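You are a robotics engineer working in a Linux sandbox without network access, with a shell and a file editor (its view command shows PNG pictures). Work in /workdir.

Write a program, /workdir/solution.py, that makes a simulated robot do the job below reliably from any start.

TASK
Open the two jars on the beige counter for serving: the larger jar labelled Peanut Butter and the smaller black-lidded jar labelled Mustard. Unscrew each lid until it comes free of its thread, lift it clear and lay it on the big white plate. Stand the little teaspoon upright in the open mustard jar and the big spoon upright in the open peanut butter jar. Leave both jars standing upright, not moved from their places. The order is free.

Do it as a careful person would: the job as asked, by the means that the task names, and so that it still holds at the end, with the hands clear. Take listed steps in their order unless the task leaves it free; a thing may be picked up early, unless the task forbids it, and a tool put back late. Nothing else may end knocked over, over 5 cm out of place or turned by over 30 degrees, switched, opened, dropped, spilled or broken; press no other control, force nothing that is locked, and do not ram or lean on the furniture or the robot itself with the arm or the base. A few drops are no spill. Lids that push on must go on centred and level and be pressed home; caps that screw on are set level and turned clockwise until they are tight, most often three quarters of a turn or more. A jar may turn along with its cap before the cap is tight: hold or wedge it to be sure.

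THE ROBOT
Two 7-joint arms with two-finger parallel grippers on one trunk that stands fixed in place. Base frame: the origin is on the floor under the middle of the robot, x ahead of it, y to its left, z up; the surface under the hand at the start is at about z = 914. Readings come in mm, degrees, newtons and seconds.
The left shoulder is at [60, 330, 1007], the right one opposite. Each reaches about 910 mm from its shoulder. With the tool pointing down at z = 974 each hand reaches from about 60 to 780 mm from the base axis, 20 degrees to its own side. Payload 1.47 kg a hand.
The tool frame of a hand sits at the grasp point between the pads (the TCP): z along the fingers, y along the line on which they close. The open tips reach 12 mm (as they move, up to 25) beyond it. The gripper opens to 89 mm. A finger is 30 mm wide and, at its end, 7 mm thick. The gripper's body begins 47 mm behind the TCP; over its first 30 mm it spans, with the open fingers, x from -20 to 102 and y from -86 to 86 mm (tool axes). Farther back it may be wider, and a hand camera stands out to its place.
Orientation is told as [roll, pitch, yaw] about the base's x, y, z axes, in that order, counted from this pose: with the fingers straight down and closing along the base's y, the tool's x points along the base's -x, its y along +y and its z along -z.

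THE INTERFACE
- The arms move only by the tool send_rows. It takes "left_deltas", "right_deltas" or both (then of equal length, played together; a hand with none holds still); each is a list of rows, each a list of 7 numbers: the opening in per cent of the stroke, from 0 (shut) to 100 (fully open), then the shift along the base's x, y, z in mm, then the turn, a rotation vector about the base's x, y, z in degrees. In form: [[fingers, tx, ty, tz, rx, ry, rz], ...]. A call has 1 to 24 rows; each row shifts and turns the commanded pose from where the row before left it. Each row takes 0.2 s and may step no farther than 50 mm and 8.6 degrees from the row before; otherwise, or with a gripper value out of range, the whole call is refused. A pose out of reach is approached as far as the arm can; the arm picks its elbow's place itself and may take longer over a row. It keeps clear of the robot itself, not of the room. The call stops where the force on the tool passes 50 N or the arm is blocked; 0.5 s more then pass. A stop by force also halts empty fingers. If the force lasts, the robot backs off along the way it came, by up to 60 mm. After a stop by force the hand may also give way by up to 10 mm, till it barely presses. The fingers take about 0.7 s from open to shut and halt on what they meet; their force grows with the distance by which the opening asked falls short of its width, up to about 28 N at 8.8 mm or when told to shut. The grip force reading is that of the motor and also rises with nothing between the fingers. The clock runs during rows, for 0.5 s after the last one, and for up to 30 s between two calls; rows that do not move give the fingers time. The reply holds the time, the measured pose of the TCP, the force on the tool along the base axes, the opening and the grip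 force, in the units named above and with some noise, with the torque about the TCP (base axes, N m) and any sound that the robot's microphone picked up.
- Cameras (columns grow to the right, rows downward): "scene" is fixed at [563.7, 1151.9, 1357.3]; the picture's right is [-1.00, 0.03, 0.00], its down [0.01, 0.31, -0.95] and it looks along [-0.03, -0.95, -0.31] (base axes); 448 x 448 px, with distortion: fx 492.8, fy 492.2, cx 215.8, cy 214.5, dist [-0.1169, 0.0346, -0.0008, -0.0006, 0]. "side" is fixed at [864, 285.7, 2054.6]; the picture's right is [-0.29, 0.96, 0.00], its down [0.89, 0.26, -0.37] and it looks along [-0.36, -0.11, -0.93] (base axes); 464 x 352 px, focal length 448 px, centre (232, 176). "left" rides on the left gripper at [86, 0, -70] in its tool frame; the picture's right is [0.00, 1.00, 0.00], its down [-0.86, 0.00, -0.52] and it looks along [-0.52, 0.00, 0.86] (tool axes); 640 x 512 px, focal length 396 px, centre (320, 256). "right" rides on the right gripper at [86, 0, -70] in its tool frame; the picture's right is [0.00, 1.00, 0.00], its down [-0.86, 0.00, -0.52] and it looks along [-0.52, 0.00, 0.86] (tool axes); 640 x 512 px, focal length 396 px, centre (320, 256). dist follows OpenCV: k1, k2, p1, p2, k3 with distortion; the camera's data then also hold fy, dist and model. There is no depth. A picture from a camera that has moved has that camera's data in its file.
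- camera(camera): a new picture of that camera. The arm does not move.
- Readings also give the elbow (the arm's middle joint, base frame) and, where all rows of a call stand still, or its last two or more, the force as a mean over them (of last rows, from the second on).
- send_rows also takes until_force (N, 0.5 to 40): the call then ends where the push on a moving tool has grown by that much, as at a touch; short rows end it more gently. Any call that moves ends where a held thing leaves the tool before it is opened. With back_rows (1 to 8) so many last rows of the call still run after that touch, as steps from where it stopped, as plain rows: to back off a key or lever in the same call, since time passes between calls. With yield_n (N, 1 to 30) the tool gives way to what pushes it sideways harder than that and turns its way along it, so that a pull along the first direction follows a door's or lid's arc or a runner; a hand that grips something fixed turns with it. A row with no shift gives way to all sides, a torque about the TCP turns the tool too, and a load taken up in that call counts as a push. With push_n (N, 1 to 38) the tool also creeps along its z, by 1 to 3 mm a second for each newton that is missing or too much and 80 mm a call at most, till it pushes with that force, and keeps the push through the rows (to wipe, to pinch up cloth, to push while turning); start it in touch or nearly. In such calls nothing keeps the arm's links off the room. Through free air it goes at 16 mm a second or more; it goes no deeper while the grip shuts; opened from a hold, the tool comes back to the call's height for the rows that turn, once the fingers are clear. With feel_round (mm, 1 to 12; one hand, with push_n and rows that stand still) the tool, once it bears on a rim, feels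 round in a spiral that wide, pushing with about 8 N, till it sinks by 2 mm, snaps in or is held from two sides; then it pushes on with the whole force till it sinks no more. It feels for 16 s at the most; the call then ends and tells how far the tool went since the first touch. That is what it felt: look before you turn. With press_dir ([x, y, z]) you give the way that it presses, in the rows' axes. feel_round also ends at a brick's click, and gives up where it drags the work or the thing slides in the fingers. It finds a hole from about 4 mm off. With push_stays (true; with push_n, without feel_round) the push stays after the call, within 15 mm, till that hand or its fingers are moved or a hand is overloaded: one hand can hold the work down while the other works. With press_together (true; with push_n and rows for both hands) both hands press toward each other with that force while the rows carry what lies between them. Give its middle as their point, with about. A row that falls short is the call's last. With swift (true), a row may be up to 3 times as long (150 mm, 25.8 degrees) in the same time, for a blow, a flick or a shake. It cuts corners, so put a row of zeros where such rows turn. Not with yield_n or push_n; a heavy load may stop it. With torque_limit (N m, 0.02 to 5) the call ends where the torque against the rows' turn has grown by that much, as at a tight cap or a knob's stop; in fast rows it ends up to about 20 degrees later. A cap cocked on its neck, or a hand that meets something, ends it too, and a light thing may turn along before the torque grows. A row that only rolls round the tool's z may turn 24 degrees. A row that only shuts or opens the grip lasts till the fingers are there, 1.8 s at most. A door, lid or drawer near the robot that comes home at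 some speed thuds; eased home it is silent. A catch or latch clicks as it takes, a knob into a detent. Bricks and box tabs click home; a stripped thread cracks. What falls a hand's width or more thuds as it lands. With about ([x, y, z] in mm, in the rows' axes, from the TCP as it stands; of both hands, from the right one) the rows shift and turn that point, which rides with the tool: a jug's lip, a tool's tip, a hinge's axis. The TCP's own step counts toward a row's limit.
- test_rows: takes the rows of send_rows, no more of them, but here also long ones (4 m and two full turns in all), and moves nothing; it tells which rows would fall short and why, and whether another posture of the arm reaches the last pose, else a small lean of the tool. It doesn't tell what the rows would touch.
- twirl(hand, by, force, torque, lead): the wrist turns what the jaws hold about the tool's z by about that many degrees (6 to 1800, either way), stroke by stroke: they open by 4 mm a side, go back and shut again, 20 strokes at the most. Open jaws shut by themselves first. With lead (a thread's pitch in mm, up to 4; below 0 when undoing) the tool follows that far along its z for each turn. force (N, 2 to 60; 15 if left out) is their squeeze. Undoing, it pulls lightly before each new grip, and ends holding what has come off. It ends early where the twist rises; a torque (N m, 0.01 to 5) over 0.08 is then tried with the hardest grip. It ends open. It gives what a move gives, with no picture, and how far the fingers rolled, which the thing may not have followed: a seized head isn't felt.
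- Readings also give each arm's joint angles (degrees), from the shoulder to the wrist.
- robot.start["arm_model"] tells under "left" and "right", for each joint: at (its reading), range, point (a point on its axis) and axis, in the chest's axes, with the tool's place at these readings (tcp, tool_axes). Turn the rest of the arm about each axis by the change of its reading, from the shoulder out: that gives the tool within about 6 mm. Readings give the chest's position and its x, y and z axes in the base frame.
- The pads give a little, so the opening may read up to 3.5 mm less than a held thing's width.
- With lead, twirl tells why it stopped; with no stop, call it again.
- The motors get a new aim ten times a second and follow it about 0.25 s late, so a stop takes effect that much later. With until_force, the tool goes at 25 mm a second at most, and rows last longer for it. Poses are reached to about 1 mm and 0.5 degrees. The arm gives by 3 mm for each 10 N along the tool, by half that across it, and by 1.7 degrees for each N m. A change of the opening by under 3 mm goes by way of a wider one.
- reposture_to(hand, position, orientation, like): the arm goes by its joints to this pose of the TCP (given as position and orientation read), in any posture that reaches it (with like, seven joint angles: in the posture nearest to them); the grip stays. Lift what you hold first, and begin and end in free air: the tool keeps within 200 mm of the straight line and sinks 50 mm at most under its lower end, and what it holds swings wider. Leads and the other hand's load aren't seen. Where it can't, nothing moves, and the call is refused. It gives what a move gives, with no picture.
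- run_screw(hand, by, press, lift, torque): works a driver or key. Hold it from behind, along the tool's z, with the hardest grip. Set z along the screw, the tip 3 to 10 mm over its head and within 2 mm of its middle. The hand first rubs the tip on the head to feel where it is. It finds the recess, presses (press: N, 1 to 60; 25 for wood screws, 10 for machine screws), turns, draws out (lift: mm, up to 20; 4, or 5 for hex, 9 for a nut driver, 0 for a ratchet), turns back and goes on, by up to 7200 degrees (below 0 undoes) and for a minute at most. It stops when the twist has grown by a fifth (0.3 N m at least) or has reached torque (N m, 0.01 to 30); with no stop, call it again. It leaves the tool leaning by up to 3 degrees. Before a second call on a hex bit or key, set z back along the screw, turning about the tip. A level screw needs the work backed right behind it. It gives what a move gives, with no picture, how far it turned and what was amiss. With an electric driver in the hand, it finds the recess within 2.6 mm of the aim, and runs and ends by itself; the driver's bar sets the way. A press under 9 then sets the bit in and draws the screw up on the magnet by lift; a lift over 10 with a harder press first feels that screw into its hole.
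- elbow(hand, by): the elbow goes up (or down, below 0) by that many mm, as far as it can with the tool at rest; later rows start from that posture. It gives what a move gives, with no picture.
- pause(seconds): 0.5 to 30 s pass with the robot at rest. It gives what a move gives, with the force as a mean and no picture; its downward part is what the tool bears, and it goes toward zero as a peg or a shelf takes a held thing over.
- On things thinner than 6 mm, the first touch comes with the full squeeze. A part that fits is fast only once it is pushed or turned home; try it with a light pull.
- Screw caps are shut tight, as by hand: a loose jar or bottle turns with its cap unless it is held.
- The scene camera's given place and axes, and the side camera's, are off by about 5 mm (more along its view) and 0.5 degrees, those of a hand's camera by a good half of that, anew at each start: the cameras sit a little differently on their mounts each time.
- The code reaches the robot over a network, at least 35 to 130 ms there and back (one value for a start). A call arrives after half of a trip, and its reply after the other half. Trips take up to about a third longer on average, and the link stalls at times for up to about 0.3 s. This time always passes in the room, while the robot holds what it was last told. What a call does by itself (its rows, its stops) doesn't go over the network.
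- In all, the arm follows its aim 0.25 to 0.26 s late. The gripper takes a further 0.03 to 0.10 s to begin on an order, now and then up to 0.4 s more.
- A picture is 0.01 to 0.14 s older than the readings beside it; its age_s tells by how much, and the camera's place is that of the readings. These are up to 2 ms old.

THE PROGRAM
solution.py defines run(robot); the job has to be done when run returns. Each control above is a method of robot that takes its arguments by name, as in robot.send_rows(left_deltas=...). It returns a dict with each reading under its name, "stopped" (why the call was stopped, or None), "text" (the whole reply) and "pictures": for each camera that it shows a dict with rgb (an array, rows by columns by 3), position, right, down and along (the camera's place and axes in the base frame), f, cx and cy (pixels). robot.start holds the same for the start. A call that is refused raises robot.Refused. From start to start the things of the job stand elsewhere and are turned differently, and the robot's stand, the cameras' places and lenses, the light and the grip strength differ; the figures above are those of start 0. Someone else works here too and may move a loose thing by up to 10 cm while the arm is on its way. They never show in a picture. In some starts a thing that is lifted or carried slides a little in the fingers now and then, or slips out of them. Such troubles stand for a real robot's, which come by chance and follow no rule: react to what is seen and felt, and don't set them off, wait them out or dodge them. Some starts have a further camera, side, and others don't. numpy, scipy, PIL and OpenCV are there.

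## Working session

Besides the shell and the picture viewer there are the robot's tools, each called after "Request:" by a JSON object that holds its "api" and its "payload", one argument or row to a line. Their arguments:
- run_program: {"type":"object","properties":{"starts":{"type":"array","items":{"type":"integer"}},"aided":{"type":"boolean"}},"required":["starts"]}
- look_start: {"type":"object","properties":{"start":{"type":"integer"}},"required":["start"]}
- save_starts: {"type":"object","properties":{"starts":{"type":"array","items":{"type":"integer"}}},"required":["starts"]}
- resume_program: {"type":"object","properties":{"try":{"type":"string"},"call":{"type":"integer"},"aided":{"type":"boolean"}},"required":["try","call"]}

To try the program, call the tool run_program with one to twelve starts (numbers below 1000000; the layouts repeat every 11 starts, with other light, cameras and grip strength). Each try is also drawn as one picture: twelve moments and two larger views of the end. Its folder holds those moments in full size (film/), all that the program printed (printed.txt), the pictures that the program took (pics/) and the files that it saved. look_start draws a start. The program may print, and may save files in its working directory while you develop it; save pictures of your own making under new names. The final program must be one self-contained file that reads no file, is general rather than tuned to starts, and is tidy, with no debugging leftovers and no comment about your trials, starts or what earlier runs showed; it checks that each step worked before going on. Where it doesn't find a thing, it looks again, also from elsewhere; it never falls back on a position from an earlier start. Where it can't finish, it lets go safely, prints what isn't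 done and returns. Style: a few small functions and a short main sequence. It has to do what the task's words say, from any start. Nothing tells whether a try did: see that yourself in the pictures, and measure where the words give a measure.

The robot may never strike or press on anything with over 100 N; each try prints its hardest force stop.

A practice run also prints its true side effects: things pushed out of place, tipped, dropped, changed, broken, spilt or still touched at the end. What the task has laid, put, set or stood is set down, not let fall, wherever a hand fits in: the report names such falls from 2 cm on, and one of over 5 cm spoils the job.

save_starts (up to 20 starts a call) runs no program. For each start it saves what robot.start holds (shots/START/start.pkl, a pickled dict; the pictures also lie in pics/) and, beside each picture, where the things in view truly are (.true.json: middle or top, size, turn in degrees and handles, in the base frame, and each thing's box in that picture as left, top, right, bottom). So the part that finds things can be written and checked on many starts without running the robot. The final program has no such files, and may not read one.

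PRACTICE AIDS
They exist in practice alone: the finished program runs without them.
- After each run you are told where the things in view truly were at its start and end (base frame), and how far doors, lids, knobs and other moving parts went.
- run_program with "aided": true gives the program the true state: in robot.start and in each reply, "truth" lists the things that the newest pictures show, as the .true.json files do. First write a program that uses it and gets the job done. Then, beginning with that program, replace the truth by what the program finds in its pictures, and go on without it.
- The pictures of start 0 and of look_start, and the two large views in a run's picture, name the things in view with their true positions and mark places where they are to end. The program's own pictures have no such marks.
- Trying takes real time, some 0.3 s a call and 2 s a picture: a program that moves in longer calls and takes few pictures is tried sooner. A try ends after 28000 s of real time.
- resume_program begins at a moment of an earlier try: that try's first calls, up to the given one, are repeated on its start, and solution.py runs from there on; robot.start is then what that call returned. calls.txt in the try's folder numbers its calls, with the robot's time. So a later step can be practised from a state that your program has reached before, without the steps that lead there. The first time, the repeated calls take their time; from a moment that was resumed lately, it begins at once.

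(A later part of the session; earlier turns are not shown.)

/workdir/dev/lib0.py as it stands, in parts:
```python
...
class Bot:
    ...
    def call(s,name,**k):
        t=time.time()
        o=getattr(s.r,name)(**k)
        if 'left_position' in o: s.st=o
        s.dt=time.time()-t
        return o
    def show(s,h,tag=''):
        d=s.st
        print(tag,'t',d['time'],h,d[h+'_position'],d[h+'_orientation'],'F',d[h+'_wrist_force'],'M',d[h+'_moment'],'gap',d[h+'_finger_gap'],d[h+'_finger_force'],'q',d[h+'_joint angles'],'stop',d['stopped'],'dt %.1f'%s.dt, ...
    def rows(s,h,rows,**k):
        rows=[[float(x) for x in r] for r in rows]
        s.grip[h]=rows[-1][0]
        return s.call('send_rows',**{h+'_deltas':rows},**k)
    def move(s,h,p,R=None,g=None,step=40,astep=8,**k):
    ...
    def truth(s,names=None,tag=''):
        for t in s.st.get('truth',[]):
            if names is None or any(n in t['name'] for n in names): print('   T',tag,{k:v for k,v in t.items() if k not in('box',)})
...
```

View /workdir/runs/002_start0/film.png

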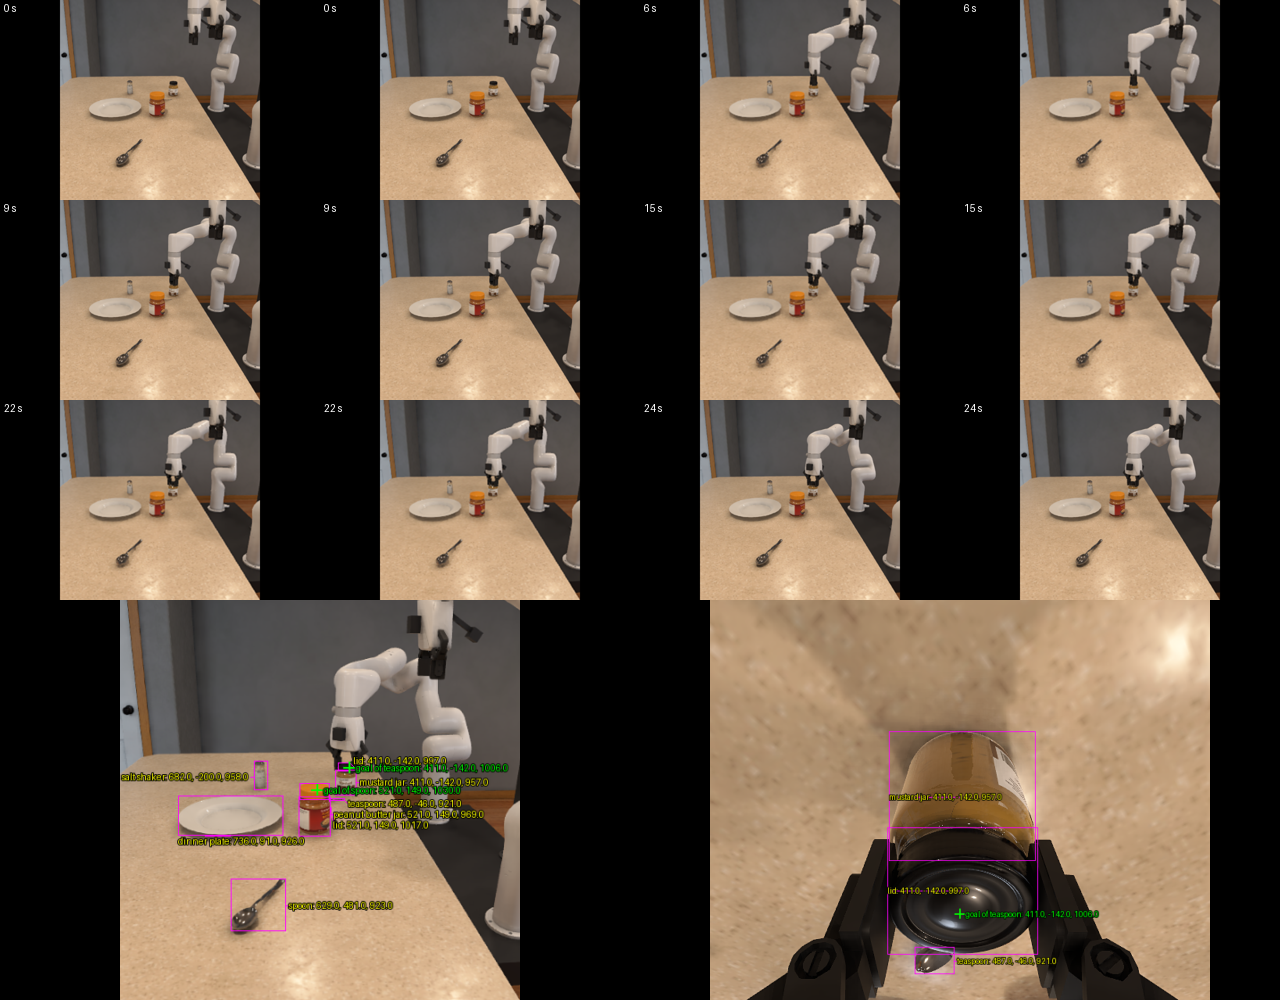

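```bash
cd /workdir; cat > dev/kin.py <<'E'
import numpy as np, math
from scipy.spatial.transform import Rotation as Rot
R0=np.diag([-1.,1.,-1.])
def skew(a): return np.array([[0,-a[2],a[1]],[a[2],0,-a[0]],[-a[1],a[0],0.]])
class Kin:
    def __init__(s,start,h):
        m=start['arm_model'][h]
        c=np.array(start['chest position']); 
        s.at=np.array(m['at']); s.rng=np.array(m['range'])
        s.pt=np.array(m['point'])+c; s.ax=np.array(m['axis']); s.ax/=np.linalg.norm(s.ax,axis=1)[:,None]
        s.tcp=np.array(m['tcp'])+c; s.R=Rot.from_matrix(np.array(m['tool_axes']).T).as_matrix()
        s.K=[skew(a) for a in s.ax]
    def frames(s,q):
        q=np.atleast_2d(q); d=np.radians(q-s.at); n=len(q)
        R=np.tile(np.eye(3),(n,1,1)); t=np.zeros((n,3)); out=[]
        for i in range(7):
            K=s.K[i]; E=np.eye(3)+np.sin(d[:,i])[:,None,None]*K+(1-np.cos(d[:,i]))[:,None,None]*(K@K)
            t=t+np.einsum('nij,nj->ni',R,s.pt[i]-E@s.pt[i]); R=R@E; out.append((R,t))
        return out
    def fk(s,q):
        F=s.frames(q); R,t=F[-1]
        return R@s.tcp+t, R@s.R, F
    def jac(s,q):
        p,R,F=s.fk(q)
        A=np.stack([F[i][0]@s.ax[i] for i in range(7)],2); P=np.stack([F[i][0]@s.pt[i]+F[i][1] for i in range(7)],2)
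        return p,R,np.concatenate([np.cross(A,p[:,:,None]-P,axis=1)/1000,A],1)
    def ik(s,q,p,R,it=60,w=1.0):
        q=np.array(np.atleast_2d(q),float)
        for _ in range(it):
            a,B,J=s.jac(q)
            e=np.concatenate([(p-a)/1000,Rot.from_matrix(R@B.transpose(0,2,1)).as_rotvec()],1)
            dq=np.einsum('nji,nj->ni',J,np.linalg.solve(J@J.transpose(0,2,1)+1e-4*np.eye(6),e[:,:,None])[:,:,0])
            dq=np.degrees(dq); dq*=np.minimum(1,20/np.maximum(1e-9,np.abs(dq).max(1)))[:,None]
            q=np.clip(q+dq,s.rng[:,0],s.rng[:,1])
        a,B,_=s.fk(q)
        err=np.linalg.norm(p-a,axis=1)+200*np.linalg.norm(Rot.from_matrix(R@B.transpose(0,2,1)).as_rotvec(),axis=1)
        return q,err
    def joints(s,q):
        F=s.frames(q); return np.stack([F[i][0]@s.pt[i]+F[i][1] for i in range(7)],1)
def tool(az,pitch):
    """fingers point toward azimuth az, pitch below the level; camera on the upper side"""
    a,p=math.radians(az),math.radians(pitch)
    z=np.array([math.cos(a)*math.cos(p),math.sin(a)*math.cos(p),-math.sin(p)])
    x=np.array([math.cos(a)*math.sin(p),math.sin(a)*math.sin(p),math.cos(p)])
    return np.stack([x,np.cross(z,x),z],1)
def rpy(R): return Rot.from_matrix(R@R0.T).as_euler('xyz',degrees=True)
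E
cat > dev/t1.py <<'E'
import pickle,sys; sys.path.insert(0,'dev')
from kin import *
np.set_printoptions(precision=1,suppress=True,linewidth=150)
st=pickle.load(open('shots/0/start.pkl','rb'))
k=Kin(st,'right')
q=k.at[None].copy(); p0,R,_=k.fk(q)
for f in np.linspace(0,1,20): q,e=k.ik(q,p0+(np.array([407,-148,1120])-p0)*f,R,it=5)
print(q, 'real 33.9, -16.0, -5.6, 108.1, -1.4, 87.8, -151.3')
print(k.fk([100.2, -36.1, -58.6, 125.7, -31.2, 75.6, -176.3])[0],k.joints([100.2, -36.1, -58.6, 125.7, -31.2, 75.6, -176.3]))
for h in ('left','right'):
    k=Kin(st,h); print(h); print(k.joints(np.zeros(7))); F=k.frames(np.zeros(7)); print(np.array([F[i][0][0]@k.ax[i] for i in range(7)])); print(k.fk(np.zeros(7))[:2])
rng=np.random.default_rng(0)
for h,p,az in(('right',[407,-154,964],100),('left',[521,155,969],-100)):
    k=Kin(st,h)
    q,e=k.ik(rng.uniform(k.rng[:,0],k.rng[:,1],(300,7)),np.array(p),tool(az,8))
    q=q[e<1]; J=k.joints(q); o=np.argsort(-J[:,3,2])
    print(h,len(q))
    for i in o[:12]: print(q[i],J[i,3],J[i,4])
E
python3 dev/t1.py
```

```text
[[  34.1  -16.    -5.4  108.2   -1.4   87.6 -150.9]] real 33.9, -16.0, -5.6, 108.1, -1.4, 87.8, -151.3
[[ 411.8 -140.6 1003.9]] [[[  59.9 -330.  1007. ]
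  [  59.9 -330.  1007. ]
  [  90.5 -499.9 1243.8]
  [ 130.6 -470.2 1259.9]
  [ 363.8 -207.9 1248.5]
  [ 363.8 -207.9 1248.5]
  [ 409.2 -143.8 1153.6]]]
left
[[[  59.9  330.  1007. ]
  [  59.9  330.  1007. ]
  [  59.9  330.1 1300. ]
  [ 112.4  330.  1300. ]
  [  34.9  330.  1642.5]
  [  34.9  330.  1642.5]
  [ -41.1  330.  1739.5]]]
[[ 0.  0. -1.]
 [-0.  1. -0.]
 [ 0.  0. -1.]
 [-0.  1.  0.]
 [ 0.  0. -1.]
 [-0.  1.  0.]
 [ 0.  0. -1.]]
(array([[ -41.1,  330. , 1889.3]]), array([[[-1.,  0., -0.],
        [-0., -1., -0.],
        [-0., -0.,  1.]]]))
right
[[[  59.9 -330.  1007. ]
  [  59.9 -330.  1007. ]
  [  60.  -330.  1300. ]
  [ 112.4 -330.  1300. ]
  [  34.9 -330.  1642.6]
  [  34.9 -330.  1642.6]
  [ -41.  -330.  1739.6]]]
[[ 0.  0.  1.]
 [ 0.  1.  0.]
 [ 0. -0.  1.]
 [ 0.  1.  0.]
 [ 0. -0.  1.]
 [ 0.  1.  0.]
 [ 0. -0.  1.]]
(array([[ -40.9, -330.1, 1889.4]]), array([[[-1., -0.,  0.],
        [ 0., -1., -0.],
        [ 0., -0.,  1.]]]))
right 150
[ 174.5   -7.   175.   136.8   69.1   95.7 -146.4] [ 146.3 -342.9 1291.6] [ 406.5 -393.3 1061.1]
[ 174.5   -7.   175.   136.8   69.1   95.7 -146.4] [ 146.3 -342.9 1291.6] [ 406.5 -393.3 1061.1]
[ 174.5   -7.   175.   136.8   69.1   95.7 -146.4] [ 146.3 -342.9 1291.6] [ 406.5 -393.3 1061.1]
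[ 174.5   -7.   175.   136.8   69.1   95.7 -146.4] [ 146.3 -342.9 1291.6] [ 406.5 -393.3 1061.1]
[ -21.7    7.    11.6  137.    68.1   94.1 -145.8] [ 144.5 -352.3 1291.6] [ 405.9 -393.5 1060.7]
[ 175.    -7.   174.5  136.8   69.1   95.8 -146.4] [ 146.4 -342.6 1291.6] [ 406.5 -393.3 1061.1]
[ 175.    -7.   174.5  136.8   69.1   95.8 -146.4] [ 146.4 -342.6 1291.6] [ 406.5 -393.3 1061.1]
[   8.7    7.4  -19.6  136.7   69.9   97.3 -146.9] [ 148.1 -334.2 1291.3] [ 407.  -393.1 1061.4]
[ 143.2   -7.7 -152.9  137.1   67.2   92.3 -145.2] [ 142.6 -362.  1291.2] [ 405.2 -393.6 1060.2]
[  22.8    8.4  -34.1  136.6   70.9   99.2 -147.5] [ 150.3 -323.9 1290.6] [ 407.6 -393.  1061.8]
[-157.    -8.4  145.7  136.6   70.9   99.2 -147.5] [ 150.3 -323.7 1290.6] [ 407.6 -393.  1061.8]
[ 129.8   -8.9 -139.1  137.3   66.    90.4 -144.5] [ 140.5 -373.  1290.3] [ 404.5 -393.8 1059.7]
left 150
[  -6.2   23.6   -2.5  112.8   71.7   97.3 -139. ] [ 224.2  350.1 1254.4] [ 513.   396.5 1060.1]
[ 167.3  -23.6 -175.   112.9   69.9   95.  -138.3] [ 222.3  362.  1254.4] [ 512.3  396.7 1059.5]
[ 166.5  -23.7 -174.1  112.9   69.7   94.8 -138.2] [ 222.1  363.4 1254.4] [ 512.3  396.7 1059.4]
[ -17.1   23.9   10.   113.    68.7   93.5 -137.9] [ 221.  370. 1254.] [ 511.9  396.8 1059.1]
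[ -22.2   24.3   15.9  113.2   67.2   91.6 -137.2] [ 219.6  379.8 1253.2] [ 511.3  397.  1058.5]
[ 152.5  -25.  -158.1  113.4   65.6   89.7 -136.5] [ 218.   390.1 1251.9] [ 510.7  397.2 1057.9]
[  10.6   25.2  -21.9  112.4   76.4  103.6 -140.5] [ 229.5  318.2 1251.3] [ 514.5  396.  1061.4]
[ -32.8   26.    28.   113.6   63.9   87.6 -135.7] [ 216.4  401.4 1249.9] [ 509.9  397.4 1057.2]
[-161.1  -27.1  148.2  112.2   79.1  107.4 -141.2] [ 232.8  299.9 1247.4] [ 515.1  395.8 1061.9]
[-158.1  -28.   144.7  112.1   80.2  108.9 -141.4] [ 234.1  292.7 1245.4] [ 515.4  395.8 1062.1]
[  24.8   29.1  -38.9  112.1   81.4  110.5 -141.7] [ 235.5  285.2 1243.1] [ 515.6  395.7 1062.3]
[ -45.8   30.3   43.5  114.2   58.4   81.5 -132.9] [ 211.8  434.4 1240.7] [ 507.4  398.3 1054.5]
```

```bash
cd /workdir; cat dev/kin.py dev/lib0.py > solution.py; cat >> solution.py <<'E'
def settle(b,h,p,R):
    for i in range(2):
        b.move(h,p,R); b.rows(h,[[b.grip[h]]+[0]*6]*2)
def best(k,p,R,seed):
    q,e=k.ik(seed,np.array(p,float),R); print('ik',q,e); return q[0]
def run(robot):
    b=Bot(robot); K={h:Kin(robot.start,h) for h in('left','right')}
    J=np.array([407,-148,0.]); az=100; u=np.array([np.cos(np.radians(az)),np.sin(np.radians(az)),0])
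    H,T='right','left'
    RH=tool(az,8); pH=J-6*u+[0,0,914+48]
    pre=pH-60*u+[0,0,150]
    q=best(K[H],pre,RH,[-21.7,7,11.6,137,68,94,-145.8])
    o=b.call('reposture_to',hand=H,position=pre.tolist(),orientation=rpy(RH).tolist(),like=q.tolist()); b.show(H,'rep'); print(o['text'][:300])
    b.move(H,pH-70*u+[0,0,10],RH,step=25); b.show(H,'low')
    settle(b,H,pH-70*u,RH); b.show(H,'low')
    b.call('camera',camera=H); b.call('camera',camera=T)
    b.move(H,pH,RH,step=15); b.show(H,'in')
    b.rows(H,[[0]+[0]*6]); b.show(H,'grip')
    b.call('camera',camera=H); b.truth(['mustard'])
    RT=tool(az-30,90)
    pre=J+[0,0,1130]
    q,e=K[T].ik(np.array(b.st[T+'_joint angles'])+np.array([[0,0,0,0,0,0,x] for x in(0,100,200,300)]),pre,RT); print(q,e)
    o=b.call('reposture_to',hand=T,position=pre.tolist(),orientation=rpy(RT).tolist(),like=q[np.argmin(e+np.abs(q[:,6])*.01)].tolist()); b.show(T,'rep'); print(o['text'][:300])
    b.call('camera',camera=T)
    b.move(T,J+[0,0,1040],RT,step=25); b.show(T,'near'); b.show(H)
    settle(b,T,J+[0,0,1013],RT); b.show(T,'at'); b.show(H)
    b.rows(T,[[0]+[0]*6]); b.show(T,'grip')
    b.call('camera',camera='scene');b.call('camera',camera='side'); b.call('camera',camera=H); b.call('camera',camera=T)
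    for i in range(20):
        b.rows(T,[[0,0,0,0,0,0,1 if i<10 else 3]]); b.show(T,'turn'); print('      H',b.st[H+'_moment'],b.st[H+'_wrist_force'],b.st[H+'_orientation'],[(t['name'],t['yaw'],t['centre']) for t in b.st['truth'] if t['centre'][1]<-100])
    b.call('camera',camera='scene');b.call('camera',camera='side'); b.call('camera',camera=H); b.call('camera',camera=T)
E
```

```text
(no output)
```

Request:
{"api": "run_program", "payload": {
  "starts": [0],
  "aided": true
}}

```text
start 0: the program ran to its end; ended at 40 s after 47 calls; force stops 0; side effects: mustard jar is still touched; mustard jar/cap is still touched; picture: runs/003_start0/film.png
truly, at the start (base frame, mm): peanut butter jar middle [521.0, 149.0, 969.0], turned -130.0 degrees; dinner plate middle [736.0, 91.0, 926.0], turned 0.0 degrees; mustard jar middle [407.0, -148.0, 957.0], turned 129.0 degrees; teaspoon middle [487.0, -46.0, 921.0], turned 21.0 degrees; spoon middle [629.0, 481.0, 923.0], turned 67.0 degrees; lid middle [407.0, -148.0, 997.0], turned 129.0 degrees; lid middle [521.0, 149.0, 1017.0], turned -130.0 degrees
truly, at the end (base frame, mm): peanut butter jar middle [521.0, 149.0, 969.0], turned -130.0 degrees; dinner plate middle [736.0, 91.0, 926.0], turned 0.0 degrees; mustard jar middle [407.0, -148.0, 957.0], turned 129.0 degrees; teaspoon middle [487.0, -46.0, 921.0], turned 21.0 degrees; spoon middle [629.0, 481.0, 923.0], turned 67.0 degrees; lid middle [406.0, -148.0, 998.0], turned 168.0 degrees; salt shaker middle [682.0, -200.0, 958.0], turned -90.0 degrees; lid middle [521.0, 149.0, 1017.0], turned -130.0 degrees
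truly, parts that move: towel drawer slides from 0 (shut) to 380 (open) mm: 0 at the start, 0 to 0 on the way, 0 at the end; utensil drawer slides from 0 (shut) to 380 (open) mm: 0 at the start, 0 to 0 on the way, 0 at the end
6] stop None dt 2.3
      H [-0.02, -0.26, 0.21] [1.2, 1.6, 1.3] [3.1, 82.1, -76.4] [('mustard jar', 129.0, [407.0, -148.0, 957.0]), ('lid', 150.0, [407.0, -148.0, 997.0]), ('salt shaker', -90.0, [682.0, -200.0, 958.0])]
turn t 36.0 left [406.6, -148.0, 1013.9] [-0.8, 0.0, -85.1] F [0.2, -1.5, 2.6] M [0.03, 0.44, -0.11] gap 50.4 27.5 q [65.6, 24.3, -15.7, 78.0, 7.2, 79.1, 144.7] stop None dt 1.7
      H [-0.07, -0.29, 0.13] [0.7, 1.3, 1.1] [3.1, 81.9, -76.5] [('mustard jar', 129.0, [407.0, -148.0, 957.0]), ('lid', 153.0, [406.0, -148.0, 997.0]), ('salt shaker', -90.0, [682.0, -200.0, 958.0])]
turn t 36.7 left [406.7, -148.0, 1013.9] [-0.9, 0.0, -82.0] F [-0.8, -0.8, 2.8] M [-0.09, 0.41, -0.11] gap 50.4 27.9 q [65.8, 24.4, -16.1, 77.9, 7.4, 79.2, 147.6] stop None dt 1.6
      H [-0.02, -0.21, 0.11] [0.2, 0.9, 1.0] [2.7, 81.9, -77.0] [('mustard jar', 129.0, [407.0, -148.0, 957.0]), ('lid', 156.0, [406.0, -148.0, 997.0]), ('salt shaker', -90.0, [682.0, -200.0, 958.0])]
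turn t 37.5 left [406.6, -147.9, 1014.0] [-0.8, -0.1, -79.0] F [-2.0, -2.1, 2.2] M [-0.09, 0.53, -0.08] gap 50.4 28.0 q [66.2, 24.2, -16.5, 78.2, 7.5, 78.9, 150.6] stop None dt 1.4
      H [-0.02, -0.28, 0.08] [0.3, 1.6, 1.0] [3.4, 81.8, -76.4] [('mustard jar', 129.0, [407.0, -148.0, 957.0]), ('lid', 159.0, [406.0, -148.0, 997.0]), ('salt shaker', -90.0, [682.0, -200.0, 958.0])]
turn t 38.3 left [406.5, -148.0, 1014.0] [-0.7, 0.1, -76.0] F [-0.4, -2.6, 2.4] M [-0.18, 0.5, -0.05] gap 50.4 27.5 q [66.5, 24.3, -16.9, 78.1, 7.6, 79.0, 153.5] stop None dt 1.5
      H [0.01, -0.36, 0.1] [0.6, 1.6, 0.8] [4.3, 81.9, -75.5] [('mustard jar', 129.0, [407.0, -148.0, 957.0]), ('lid', 162.0, [406.0, -148.0, 998.0]), ('salt shaker', -90.0, [682.0, -200.0, 958.0])]
turn t 39.1 left [406.8, -148.1, 1014.0] [-0.9, 0.2, -73.0] F [-1.3, -2.3, 3.2] M [-0.24, 0.56, -0.03] gap 50.4 28.0 q [66.6, 24.5, -17.3, 77.8, 8.0, 79.3, 156.3] stop None dt 1.7
      H [0.03, -0.3, 0.04] [0.4, 1.1, 0.3] [3.5, 82.0, -76.3] [('mustard jar', 129.0, [407.0, -148.0, 957.0]), ('lid', 165.0, [406.0, -148.0, 998.0]), ('salt shaker', -90.0, [682.0, -200.0, 958.0])]
turn t 39.9 left [406.6, -148.2, 1014.1] [-0.8, 0.2, -70.0] F [-0.3, -1.5, 2.5] M [-0.18, 0.54, -0.05] gap 50.4 27.9 q [67.0, 24.5, -17.7, 77.9, 8.0, 79.2, 159.3] stop None dt 1.4
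      H [0.06, -0.37, 0.07] [0.5, 0.1, 0.9] [4.6, 82.1, -75.2] [('mustard jar', 129.0, [407.0, -148.0, 957.0]), ('lid', 168.0, [406.0, -148.0, 998.0]), ('salt shaker', -90.0, [682.0, -200.0, 958.0])]
```

```bash
cd /workdir; cut -c1-210 runs/003_start0/printed.txt | grep -v "^left_" | sed 's/, (.salt.*//; s/ stop None.*//' | head -70; ls runs/003_start0/pics/*.png; cat > dev/mont.py <<'E'
import sys,cv2,numpy as np,os
out=sys.argv[1]; cols=int(sys.argv[2]); h=int(sys.argv[3]); fs=sys.argv[4:]
ims=[]
for f in fs:
    im=cv2.imread(f); im=cv2.resize(im,(int(im.shape[1]*h/im.shape[0]),h),interpolation=cv2.INTER_CUBIC if h>im.shape[0] else cv2.INTER_AREA)
    cv2.putText(im,os.path.basename(f)[:-4] if len(set(os.path.dirname(x) for x in fs))==1 else f.split('/')[1]+' '+os.path.basename(f)[:-4],(3,14),0,.5,(0,255,0),1); ims.append(im)
rows=[np.hstack(ims[i:i+cols]) for i in range(0,len(ims),cols)]
w=max(r.shape[1] for r in rows)
cv2.imwrite(out,np.vstack([np.pad(r,((0,0),(0,w-r.shape[1]),(0,0))) for r in rows]))
E
python3 dev/mont.py dev/a.png 3 480 $(ls runs/003_start0/pics/*.png | tail -n +5 | head -9)
```

```text
ik [[ -27.74168878   -4.28709142    6.96179857  125.31165766   66.27523335
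   111.50143918 -127.97942722]] [2.87007551e-13]
rep t 2.2 right [418.7, -212.9, 1111.9] [-0.4, 81.8, -80.4] F [-0.2, -0.5, -0.3] M [0.02, 0.0, -0.01] gap 88.9 0.1 q [-26.0, -4.3, 5.4, 125.3, 66.2, 111.2, -127.8]
time: 2.2
right_po
low t 3.9 right [420.1, -223.5, 973.5] [0.6, 82.1, -79.2] F [0.3, 0.0, -0.3] M [0.0, -0.01, 0.04] gap 88.9 0.0 q [-25.0, 10.8, 4.9, 129.9, 60.5, 101.6, -145.7]
low t 7.6 right [420.0, -222.6, 961.4] [0.2, 82.0, -79.7] F [-0.1, 1.0, 0.6] M [0.0, 0.04, 0.0] gap 88.9 0.1 q [-24.8, 12.2, 5.0, 130.2, 60.3, 100.4, -147.0]
in t 9.4 right [407.6, -153.3, 961.9] [-0.1, 82.0, -79.9] F [0.0, 0.9, 0.0] M [0.07, 0.0, 0.0] gap 88.9 0.1 q [-19.6, 7.5, 9.6, 136.8, 68.2, 94.1, -146.1]
grip t 11.1 right [407.7, -153.4, 962.0] [0.0, 82.0, -79.8] F [0.6, -0.2, 0.1] M [0.0, 0.0, -0.02] gap 59.5 28.1 q [-19.6, 7.5, 9.6, 136.8, 68.2, 94.1, -146.1]
   T  {'name': 'mustard jar', 'centre': [407.0, -148.0, 957.0], 'size': [60.0, 60.0, 86.0], 'yaw': 129.0, 'tilt': 0, 'foot_top_z': [914.0, 1000.0]}
[[  25.84987564   58.10712117  106.21751157   42.83892663  -77.18623304
   123.2677511  -175.        ]
 [  51.52129731   30.80016974    4.75079583   47.64508417   -2.4778677
   101.63709617  125.10322764]
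 [  53.67679924   30.74406508    0.64801566   47.65711008   -0.33450078
   101.60665629  124.16535637]
 [  60.05649292   31.07273834  -11.54844933   47.5996633     6.06241829
   101.78546514  121.37116967]] [1.32437229e+02 5.23223962e-13 1.59329835e-13 3.53930314e-13]
rep t 17.0 left [407.5, -148.0, 1129.7] [0.0, 0.2, -110.0] F [-0.3, 0.1, -0.2] M [0.01, 0.01, 0.02] gap 89.0 0.0 q [60.9, 31.4, -13.2, 47.3, 6.8, 102.0, 121.0]
time: 17.0
r
near t 18.5 left [405.2, -148.5, 1040.5] [0.0, -0.2, -110.1] F [-0.6, -0.1, -0.6] M [0.0, 0.0, -0.01] gap 89.0 0.1 q [63.6, 23.7, -12.9, 74.3, 5.4, 82.5, 120.9]
 t 18.5 right [407.6, -153.4, 962.0] [0.1, 82.0, -79.8] F [0.3, 0.2, -0.9] M [0.03, 0.07, 0.0] gap 59.5 27.6 q [-19.6, 7.5, 9.6, 136.8, 68.2, 94.1, -146.1]
at t 22.0 left [407.0, -148.7, 1013.5] [-0.2, 0.3, -109.6] F [-0.7, 0.1, -0.5] M [0.03, 0.02, -0.03] gap 89.0 0.1 q [63.8, 24.0, -12.8, 78.2, 5.1, 78.7, 121.4]
 t 22.0 right [407.7, -153.4, 962.0] [0.0, 82.0, -79.9] F [-0.7, 0.5, -0.6] M [0.01, 0.0, -0.01] gap 59.5 27.5 q [-19.6, 7.5, 9.6, 136.8, 68.2, 94.1, -146.1]
grip t 23.7 left [406.3, -148.6, 1013.3] [-0.2, 0.3, -109.6] F [0.0, 0.5, 0.9] M [-0.02, 0.04, 0.0] gap 50.4 28.2 q [63.8, 24.0, -12.8, 78.1, 5.1, 78.8, 121.5]
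turn t 24.9 left [406.5, -148.5, 1013.3] [-0.3, 0.2, -109.3] F [0.2, -2.0, 0.5] M [-0.03, -0.01, -0.08] gap 50.4 27.7 q [63.7, 24.1, -12.8, 78.1, 5.2, 78.8, 121.7]
      H [-0.04, 0.0, 0.11] [0.2, 0.7, -0.9] [0.1, 82.0, -79.5] [('mustard jar', 129.0, [407.0, -148.0, 957.0]), ('lid', 129.0, [407.0, -148.0, 997.0])
turn t 25.7 left [406.4, -148.2, 1013.4] [-0.3, 0.2, -108.7] F [-1.7, -1.0, 0.2] M [-0.09, 0.27, -0.36] gap 50.4 28.1 q [63.8, 24.0, -12.9, 78.2, 5.3, 78.8, 122.2]
      H [-0.04, -0.04, 0.38] [1.2, 0.9, 0.7] [0.7, 81.9, -78.5] [('mustard jar', 130.0, [407.0, -148.0, 957.0]), ('lid', 130.0, [407.0, -148.0, 997.0])
turn t 26.5 left [406.5, -148.2, 1013.4] [-0.3, 0.3, -107.6] F [-1.8, -0.4, 0.5] M [0.04, 0.26, -0.47] gap 50.4 28.4 q [63.9, 24.1, -13.0, 78.1, 5.3, 78.8, 123.3]
      H [0.0, -0.03, 0.47] [2.3, 0.6, 0.6] [0.7, 82.0, -78.3] [('mustard jar', 130.0, [407.0, -148.0, 957.0]), ('lid', 131.0, [407.0, -148.0, 997.0])
turn t 27.3 left [406.5, -148.3, 1013.4] [-0.4, 0.3, -106.8] F [-1.5, -0.5, 0.6] M [-0.04, 0.18, -0.48] gap 50.4 27.9 q [63.9, 24.2, -13.1, 77.9, 5.4, 79.0, 124.1]
      H [-0.05, -0.07, 0.48] [1.6, 1.4, -0.3] [1.0, 82.0, -78.1] [('mustard jar', 130.0, [407.0, -148.0, 957.0]), ('lid', 132.0, [407.0, -148.0, 997.0])
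turn t 28.0 left [406.4, -148.1, 1013.5] [-0.4, 0.2, -105.6] F [-1.8, -2.1, -0.1] M [-0.05, 0.33, -0.43] gap 50.4 27.4 q [64.0, 24.0, -13.2, 78.1, 5.5, 78.9, 125.2]
      H [-0.05, -0.11, 0.47] [1.8, 1.1, -0.1] [1.5, 81.8, -77.5] [('mustard jar', 130.0, [407.0, -148.0, 957.0]), ('lid', 133.0, [407.0, -148.0, 997.0])
turn t 28.8 left [406.4, -148.1, 1013.5] [-0.6, 0.2, -104.9] F [-2.3, -0.5, -0.1] M [0.05, 0.38, -0.48] gap 50.4 27.8 q [64.0, 24.2, -13.3, 77.8, 5.7, 79.2, 125.8]
      H [0.0, -0.11, 0.47] [2.2, 0.8, 0.4] [1.5, 81.9, -77.5] [('mustard jar', 130.0, [407.0, -148.0, 957.0]), ('lid', 133.0, [407.0, -148.0, 997.0])
turn t 29.6 left [406.6, -148.2, 1013.5] [-0.7, 0.2, -103.7] F [-3.2, -1.0, 1.1] M [0.05, 0.34, -0.47] gap 50.4 27.7 q [64.0, 24.4, -13.4, 77.6, 5.9, 79.4, 126.8]
      H [-0.03, -0.1, 0.44] [1.7, 1.5, 0.4] [1.3, 81.9, -77.8] [('mustard jar', 130.0, [407.0, -148.0, 957.0]), ('lid', 134.0, [407.0, -148.0, 997.0])
turn t 30.4 left [406.5, -148.3, 1013.5] [-0.6, 0.2, -102.6] F [-3.2, 0.1, -0.8] M [0.03, 0.44, -0.49] gap 50.4 27.6 q [64.1, 24.3, -13.6, 77.7, 5.9, 79.3, 128.0]
      H [-0.03, -0.15, 0.45] [2.3, 0.6, -0.3] [2.2, 81.9, -76.9] [('mustard jar', 130.0, [407.0, -148.0, 957.0]), ('lid', 136.0, [407.0, -148.0, 997.0])
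turn t 31.2 left [406.7, -148.3, 1013.5] [-0.8, 0.2, -101.8] F [-2.5, -1.5, 1.6] M [0.06, 0.44, -0.45] gap 50.4 27.6 q [64.1, 24.4, -13.7, 77.5, 6.1, 79.4, 128.6]
      H [-0.05, -0.2, 0.39] [2.0, 0.3, -0.4] [1.6, 81.9, -77.5] [('mustard jar', 130.0, [407.0, -148.0, 957.0]), ('lid', 136.0, [407.0, -148.0, 997.0])
turn t 31.9 left [406.8, -148.3, 1013.5] [-0.8, 0.1, -100.5] F [-2.6, 0.0, 1.9] M [0.04, 0.39, -0.42] gap 50.4 27.6 q [64.2, 24.5, -13.8, 77.4, 6.3, 79.5, 129.8]
      H [-0.03, -0.11, 0.42] [2.3, 0.0, 0.3] [1.2, 82.0, -78.0] [('mustard jar', 130.0, [407.0, -148.0, 957.0]), ('lid', 138.0, [407.0, -148.0, 997.0])
turn t 32.8 left [406.6, -148.3, 1013.7] [-0.5, 0.1, -97.3] F [-1.1, -1.5, 1.8] M [-0.01, 0.3, -0.39] gap 50.4 27.2 q [64.6, 24.2, -14.2, 77.9, 6.2, 79.0, 133.0]
      H [-0.04, -0.24, 0.38] [1.1, 1.5, 1.0] [2.0, 81.9, -77.3] [('mustard jar', 130.0, [407.0, -148.0, 957.0]), ('lid', 141.0, [407.0, -148.0, 997.0])
turn t 33.6 left [406.8, -148.3, 1013.6] [-0.8, 0.1, -94.2] F [-2.5, -0.3, 3.1] M [0.04, 0.39, -0.32] gap 50.4 27.7 q [64.8, 24.4, -14.6, 77.7, 6.6, 79.3, 135.9]
      H [-0.04, -0.16, 0.3] [1.6, 0.6, 0.4] [1.7, 82.0, -77.6] [('mustard jar', 130.0, [407.0, -148.0, 957.0]), ('lid', 144.0, [407.0, -148.0, 997.0])
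turn t 34.4 left [406.7, -148.3, 1013.7] [-0.8, 0.0, -91.1] F [-2.0, -0.7, 1.8] M [0.0, 0.39, -0.28] gap 50.4 28.3 q [65.0, 24.4, -15.0, 77.8, 6.9, 79.2, 138.8]
      H [0.01, -0.2, 0.3] [1.7, 0.5, 0.0] [2.2, 81.9, -77.2] [('mustard jar', 130.0, [407.0, -148.0, 957.0]), ('lid', 147.0, [407.0, -148.0, 997.0])
turn t 35.2 left [406.6, -148.6, 1013.7] [-0.8, 0.2, -88.3] F [-0.7, -0.9, 1.5] M [-0.08, 0.51, -0.2] gap 50.4 28.0 q [65.3, 24.5, -15.3, 77.6, 6.9, 79.4, 141.6]
      H [-0.02, -0.26, 0.21] [1.2, 1.6, 1.3] [3.1, 82.1, -76.4] [('mustard jar', 129.0, [407.0, -148.0, 957.0]), ('lid', 150.0, [407.0, -148.0, 997.0])
turn t 36.0 left [406.6, -148.0, 1013.9] [-0.8, 0.0, -85.1] F [0.2, -1.5, 2.6] M [0.03, 0.44, -0.11] gap 50.4 27.5 q [65.6, 24.3, -15.7, 78.0, 7.2, 79.1, 144.7]
      H [-0.07, -0.29, 0.13] [0.7, 1.3, 1.1] [3.1, 81.9, -76.5] [('mustard jar', 129.0, [407.0, -148.0, 957.0]), ('lid', 153.0, [406.0, -148.0, 997.0])
turn t 36.7 left [406.7, -148.0, 1013.9] [-0.9, 0.0, -82.0] F [-0.8, -0.8, 2.8] M [-0.09, 0.41, -0.11] gap 50.4 27.9 q [65.8, 24.4, -16.1, 77.9, 7.4, 79.2, 147.6]
      H [-0.02, -0.21, 0.11] [0.2, 0.9, 1.0] [2.7, 81.9, -77.0] [('mustard jar', 129.0, [407.0, -148.0, 957.0]), ('lid', 156.0, [406.0, -148.0, 997.0])
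turn t 37.5 left [406.6, -147.9, 1014.0] [-0.8, -0.1, -79.0] F [-2.0, -2.1, 2.2] M [-0.09, 0.53, -0.08] gap 50.4 28.0 q [66.2, 24.2, -16.5, 78.2, 7.5, 78.9, 150.6]
      H [-0.02, -0.28, 0.08] [0.3, 1.6, 1.0] [3.4, 81.8, -76.4] [('mustard jar', 129.0, [407.0, -148.0, 957.0]), ('lid', 159.0, [406.0, -148.0, 997.0])
turn t 38.3 left [406.5, -148.0, 1014.0] [-0.7, 0.1, -76.0] F [-0.4, -2.6, 2.4] M [-0.18, 0.5, -0.05] gap 50.4 27.5 q [66.5, 24.3, -16.9, 78.1, 7.6, 79.0, 153.5]
      H [0.01, -0.36, 0.1] [0.6, 1.6, 0.8] [4.3, 81.9, -75.5] [('mustard jar', 129.0, [407.0, -148.0, 957.0]), ('lid', 162.0, [406.0, -148.0, 998.0])
turn t 39.1 left [406.8, -148.1, 1014.0] [-0.9, 0.2, -73.0] F [-1.3, -2.3, 3.2] M [-0.24, 0.56, -0.03] gap 50.4 28.0 q [66.6, 24.5, -17.3, 77.8, 8.0, 79.3, 156.3]
      H [0.03, -0.3, 0.04] [0.4, 1.1, 0.3] [3.5, 82.0, -76.3] [('mustard jar', 129.0, [407.0, -148.0, 957.0]), ('lid', 165.0, [406.0, -148.0, 998.0])
turn t 39.9 left [406.6, -148.2, 1014.1] [-0.8, 0.2, -70.0] F [-0.3, -1.5, 2.5] M [-0.18, 0.54, -0.05] gap 50.4 27.9 q [67.0, 24.5, -17.7, 77.9, 8.0, 79.2, 159.3]
      H [0.06, -0.37, 0.07] [0.5, 0.1, 0.9] [4.6, 82.1, -75.2] [('mustard jar', 129.0, [407.0, -148.0, 957.0]), ('lid', 168.0, [406.0, -148.0, 998.0])
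runs/003_start0/pics/000_left.png
runs/003_start0/pics/000_right.png
runs/003_start0/pics/000_scene.png
runs/003_start0/pics/000_side.png
runs/003_start0/pics/008_right.png
runs/003_start0/pics/009_left.png
runs/003_start0/pics/013_right.png
runs/003_start0/pics/016_left.png
runs/003_start0/pics/024_scene.png
runs/003_start0/pics/025_side.png
runs/003_start0/pics/026_right.png
runs/003_start0/pics/027_left.png
runs/003_start0/pics/051_scene.png
runs/003_start0/pics/052_side.png
runs/003_start0/pics/053_right.png
runs/003_start0/pics/054_left.png
```

View /workdir/dev/a.png

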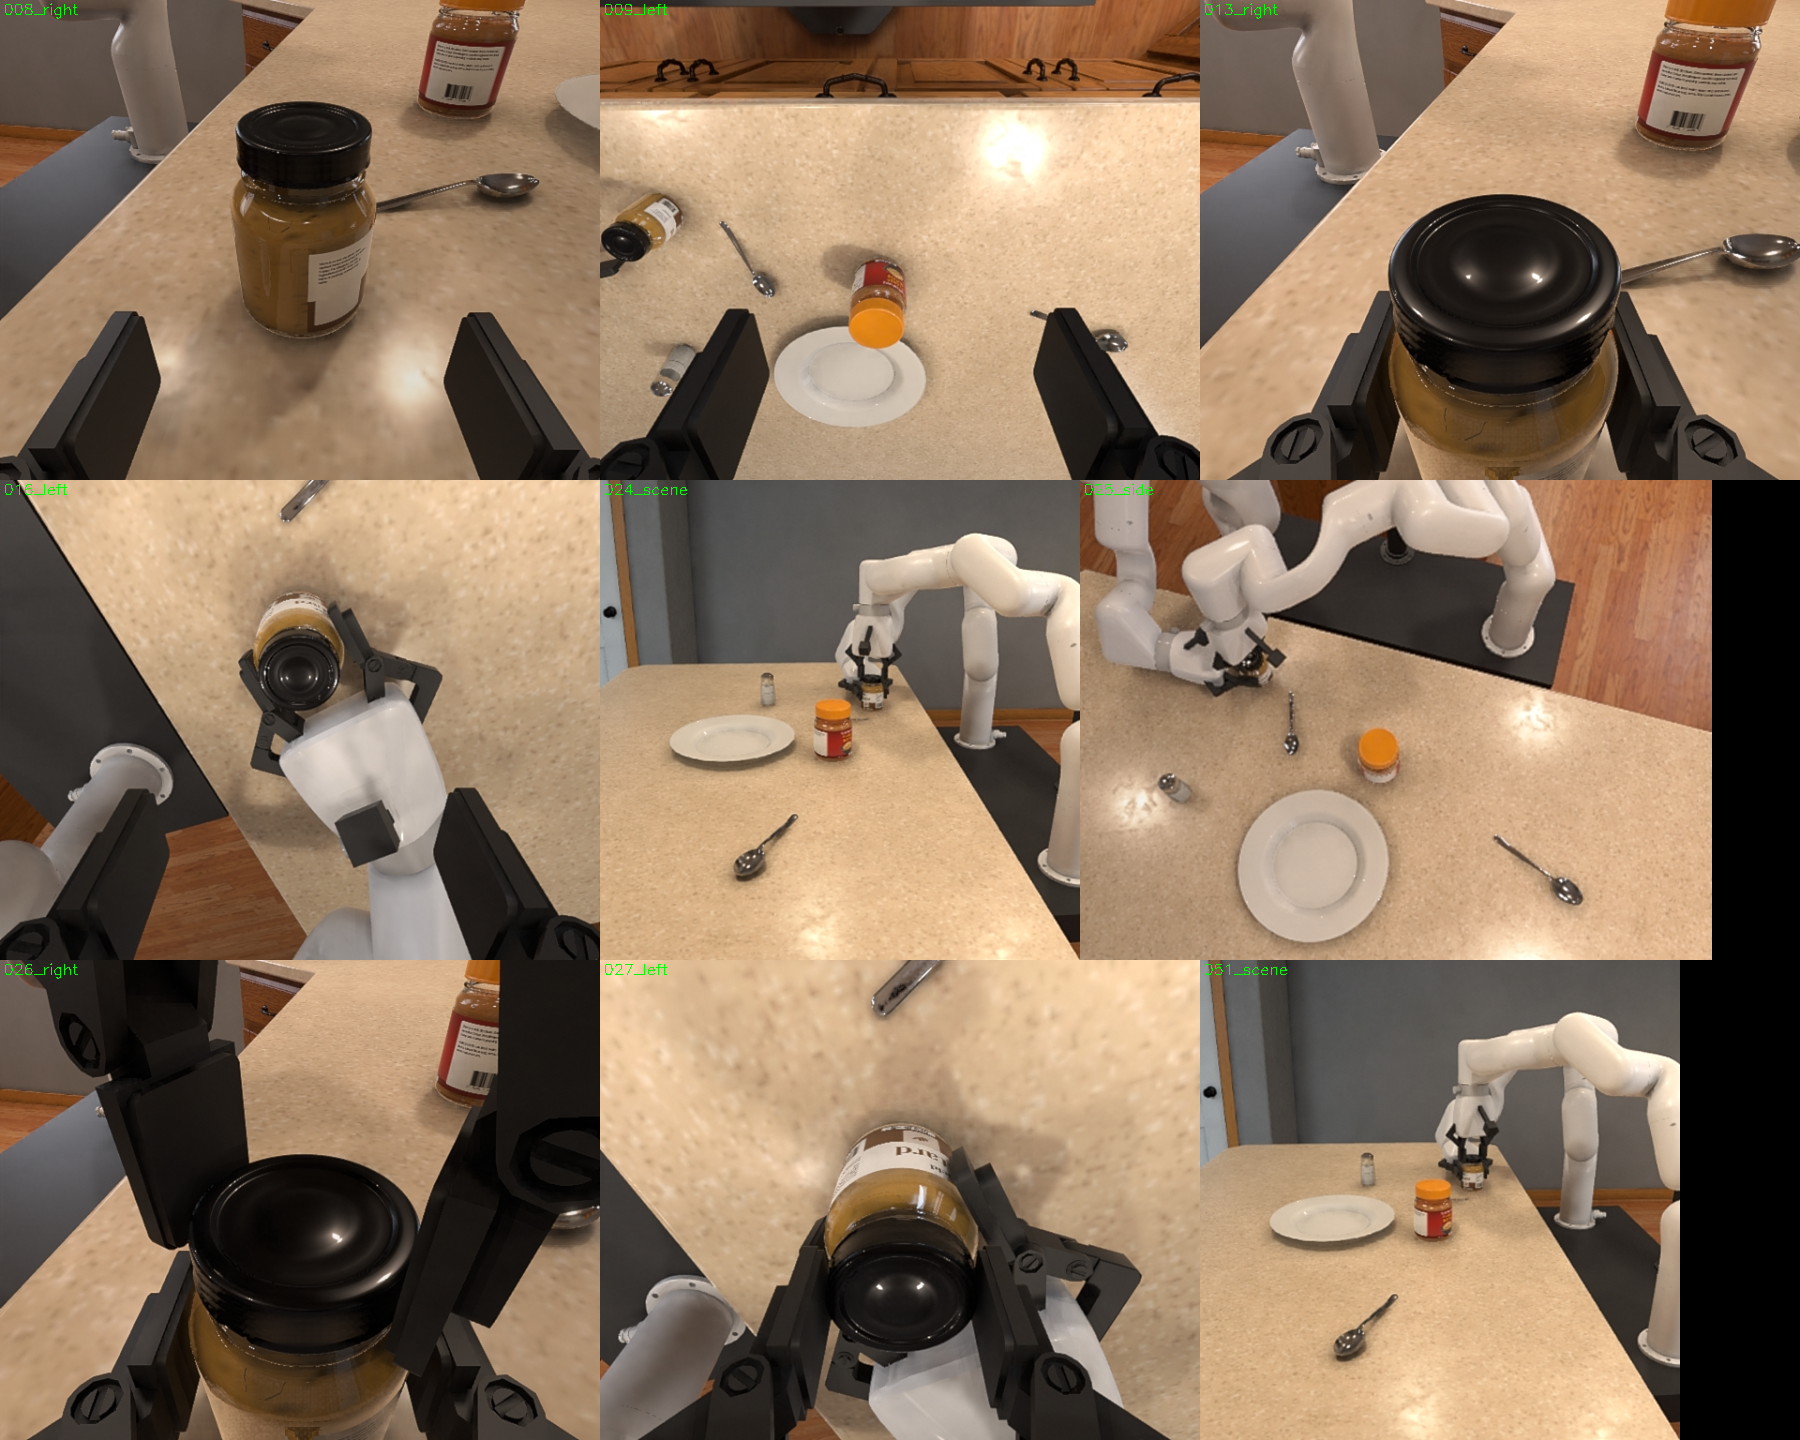

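```bash
cd /workdir; tail -5 runs/003_start0/calls.txt; cat dev/kin.py dev/lib0.py > solution.py; cat >> solution.py <<'E'
def tr(b): return [(t['name'][:3],t['yaw'],t['centre'],t['tilt']) for t in b.st['truth'] if t['centre'][1]<-100 and t['name'][0] in 'ml']
def run(robot):
    o=robot.pause(seconds=0.5)
    b=Bot(robot); b.st=o
    H,T='right','left'
    b.rows(H,[[100]+[0]*6])
    for s in range(8):
        b.rows(T,[[75]+[0]*6]); b.rows(T,[[75,0,0,0,0,0,-20]]*(2 if s==0 else 3)); b.rows(T,[[0]+[0]*6])
        for i in range(2):
            b.rows(T,[[0,0,0,0.1,0,0,10]]*3); print(b.st[T+'_position'],b.st[T+'_orientation'],b.st[T+'_wrist_force'],b.st[T+'_moment'],b.st[T+'_finger_gap'],tr(b),b.st['stopped'], b.st['text'].split('chest axes')[1][70:])
    b.call('camera',camera='scene');b.call('camera',camera=H); b.call('camera',camera=T)
E
```

```text
43 39.9 s send_rows
44 39.9 s camera
45 40.0 s camera
46 40.1 s camera
47 40.2 s camera
```

Request:
{"api": "resume_program", "payload": {
  "try": "003_start0",
  "call": 43,
  "aided": true
}}

```text
start 0: the program ran to its end; ended at 98 s after 45 calls; force stops 0; side effects: mustard jar/cap is still touched; picture: runs/004_start0/film.png
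truly, at the start (base frame, mm): peanut butter jar middle [521.0, 149.0, 969.0], turned -130.0 degrees; dinner plate middle [736.0, 91.0, 926.0], turned 0.0 degrees; mustard jar middle [407.0, -148.0, 957.0], turned 129.0 degrees; teaspoon middle [487.0, -46.0, 921.0], turned 21.0 degrees; spoon middle [629.0, 481.0, 923.0], turned 67.0 degrees; lid middle [407.0, -148.0, 997.0], turned 129.0 degrees; lid middle [521.0, 149.0, 1017.0], turned -130.0 degrees
truly, at the end (base frame, mm): peanut butter jar middle [521.0, 149.0, 969.0], turned -130.0 degrees; dinner plate middle [736.0, 91.0, 926.0], turned 0.0 degrees; mustard jar middle [407.0, -148.0, 957.0], turned -111.0 degrees; teaspoon middle [487.0, -46.0, 921.0], turned 21.0 degrees; spoon middle [629.0, 481.0, 923.0], turned 67.0 degrees; lid middle [407.0, -148.0, 997.0], turned -71.0 degrees; salt shaker middle [682.0, -200.0, 958.0], turned -90.0 degrees; lid middle [521.0, 149.0, 1017.0], turned -130.0 degrees
truly, parts that move: towel drawer slides from 0 (shut) to 380 (open) mm: 0 at the start, 0 to 0 on the way, 0 at the end; utensil drawer slides from 0 (shut) to 380 (open) mm: 0 at the start, 0 to 0 on the way, 0 at the end
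 0)] None 
[407.0, -147.4, 1012.8] [-0.2, 0.3, -79.9] [0.6, -0.3, 0.3] [0.02, -0.02, -0.03] 50.0 [('mus', -141.0, [407.0, -147.0, 957.0], 0), ('lid', -102.0, [407.0, -147.0, 997.0], 0)] None 
[407.2, -148.5, 1014.2] [0.1, 0.3, -50.0] [0.8, 0.8, 0.1] [-0.03, 0.03, -0.02] 50.0 [('mus', -111.0, [407.0, -148.0, 958.0], 0), ('lid', -72.0, [407.0, -148.0, 999.0], 0)] None 
[407.3, -147.9, 1013.6] [-0.1, 0.4, -79.8] [0.1, -0.2, 0.4] [0.01, -0.05, 0.01] 50.8 [('mus', -81.0, [407.0, -148.0, 957.0], 0), ('lid', -42.0, [407.0, -148.0, 998.0], 0)] None 
[407.6, -147.5, 1013.8] [0.0, 0.3, -49.8] [-0.2, 0.6, -0.7] [0.03, 0.02, 0.02] 50.8 [('mus', -51.0, [407.0, -148.0, 957.0], 0), ('lid', -12.0, [408.0, -148.0, 998.0], 0)] None 
[406.9, -147.9, 1014.8] [-0.2, 0.4, -80.1] [-0.3, 0.7, -0.7] [-0.03, 0.0, -0.01] 50.1 [('mus', -21.0, [407.0, -148.0, 957.0], 0), ('lid', 18.0, [407.0, -148.0, 998.0], 0)] None 
[407.5, -147.8, 1015.3] [-0.2, 0.4, -49.7] [0.6, -0.5, -1.3] [0.0, 0.02, 0.02] 50.1 [('mus', 9.0, [407.0, -148.0, 958.0], 0), ('lid', 49.0, [407.0, -148.0, 998.0], 0)] None 
[406.5, -148.8, 1015.4] [0.0, 0.3, -79.9] [0.2, -0.7, 0.1] [-0.02, -0.01, 0.0] 50.4 [('mus', 39.0, [407.0, -148.0, 957.0], 0), ('lid', 79.0, [407.0, -148.0, 997.0], 0)] None 
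[407.2, -147.9, 1015.7] [0.0, 0.4, -50.0] [0.2, 0.3, -1.5] [-0.02, 0.01, 0.02] 50.4 [('mus', 69.0, [407.0, -148.0, 957.0], 0), ('lid', 109.0, [407.0, -148.0, 997.0], 0)] None 
[407.2, -148.0, 1016.2] [-0.1, 0.4, -79.8] [0.7, 0.7, -0.3] [-0.01, -0.01, -0.01] 50.8 [('mus', 99.0, [407.0, -147.0, 957.0], 0), ('lid', 139.0, [407.0, -147.0, 997.0], 0)] None 
[407.3, -148.2, 1016.4] [0.0, 0.3, -49.7] [0.6, -0.1, -0.7] [0.0, 0.02, 0.01] 50.8 [('mus', 129.0, [407.0, -148.0, 957.0], 0), ('lid', 169.0, [407.0, -148.0, 998.0], 0)] None 
[407.1, -147.9, 1016.8] [0.1, 0.3, -79.9] [-0.6, -0.5, 0.0] [0.0, 0.05, -0.01] 49.7 [('mus', 159.0, [407.0, -148.0, 957.0], 0), ('lid', -161.0, [407.0, -148.0, 997.0], 0)] None 
[408.2, -148.0, 1016.9] [0.3, 0.4, -49.7] [0.3, 0.0, 0.1] [0.03, -0.05, 0.02] 49.7 [('mus', -171.0, [408.0, -148.0, 957.0], 0), ('lid', -131.0, [408.0, -148.0, 997.0], 0)] None 
[407.0, -147.4, 1017.1] [-0.1, 0.1, -79.8] [-0.1, 0.3, 1.1] [-0.01, -0.04, -0.03] 50.4 [('mus', -141.0, [407.0, -148.0, 957.0], 0), ('lid', -101.0, [407.0, -148.0, 997.0], 0)] None 
[407.3, -147.2, 1017.1] [0.0, 0.1, -49.8] [-0.4, -0.8, 0.5] [0.03, 0.03, -0.05] 50.4 [('mus', -111.0, [407.0, -148.0, 957.0], 0), ('lid', -71.0, [407.0, -148.0, 997.0], 0)] None
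```

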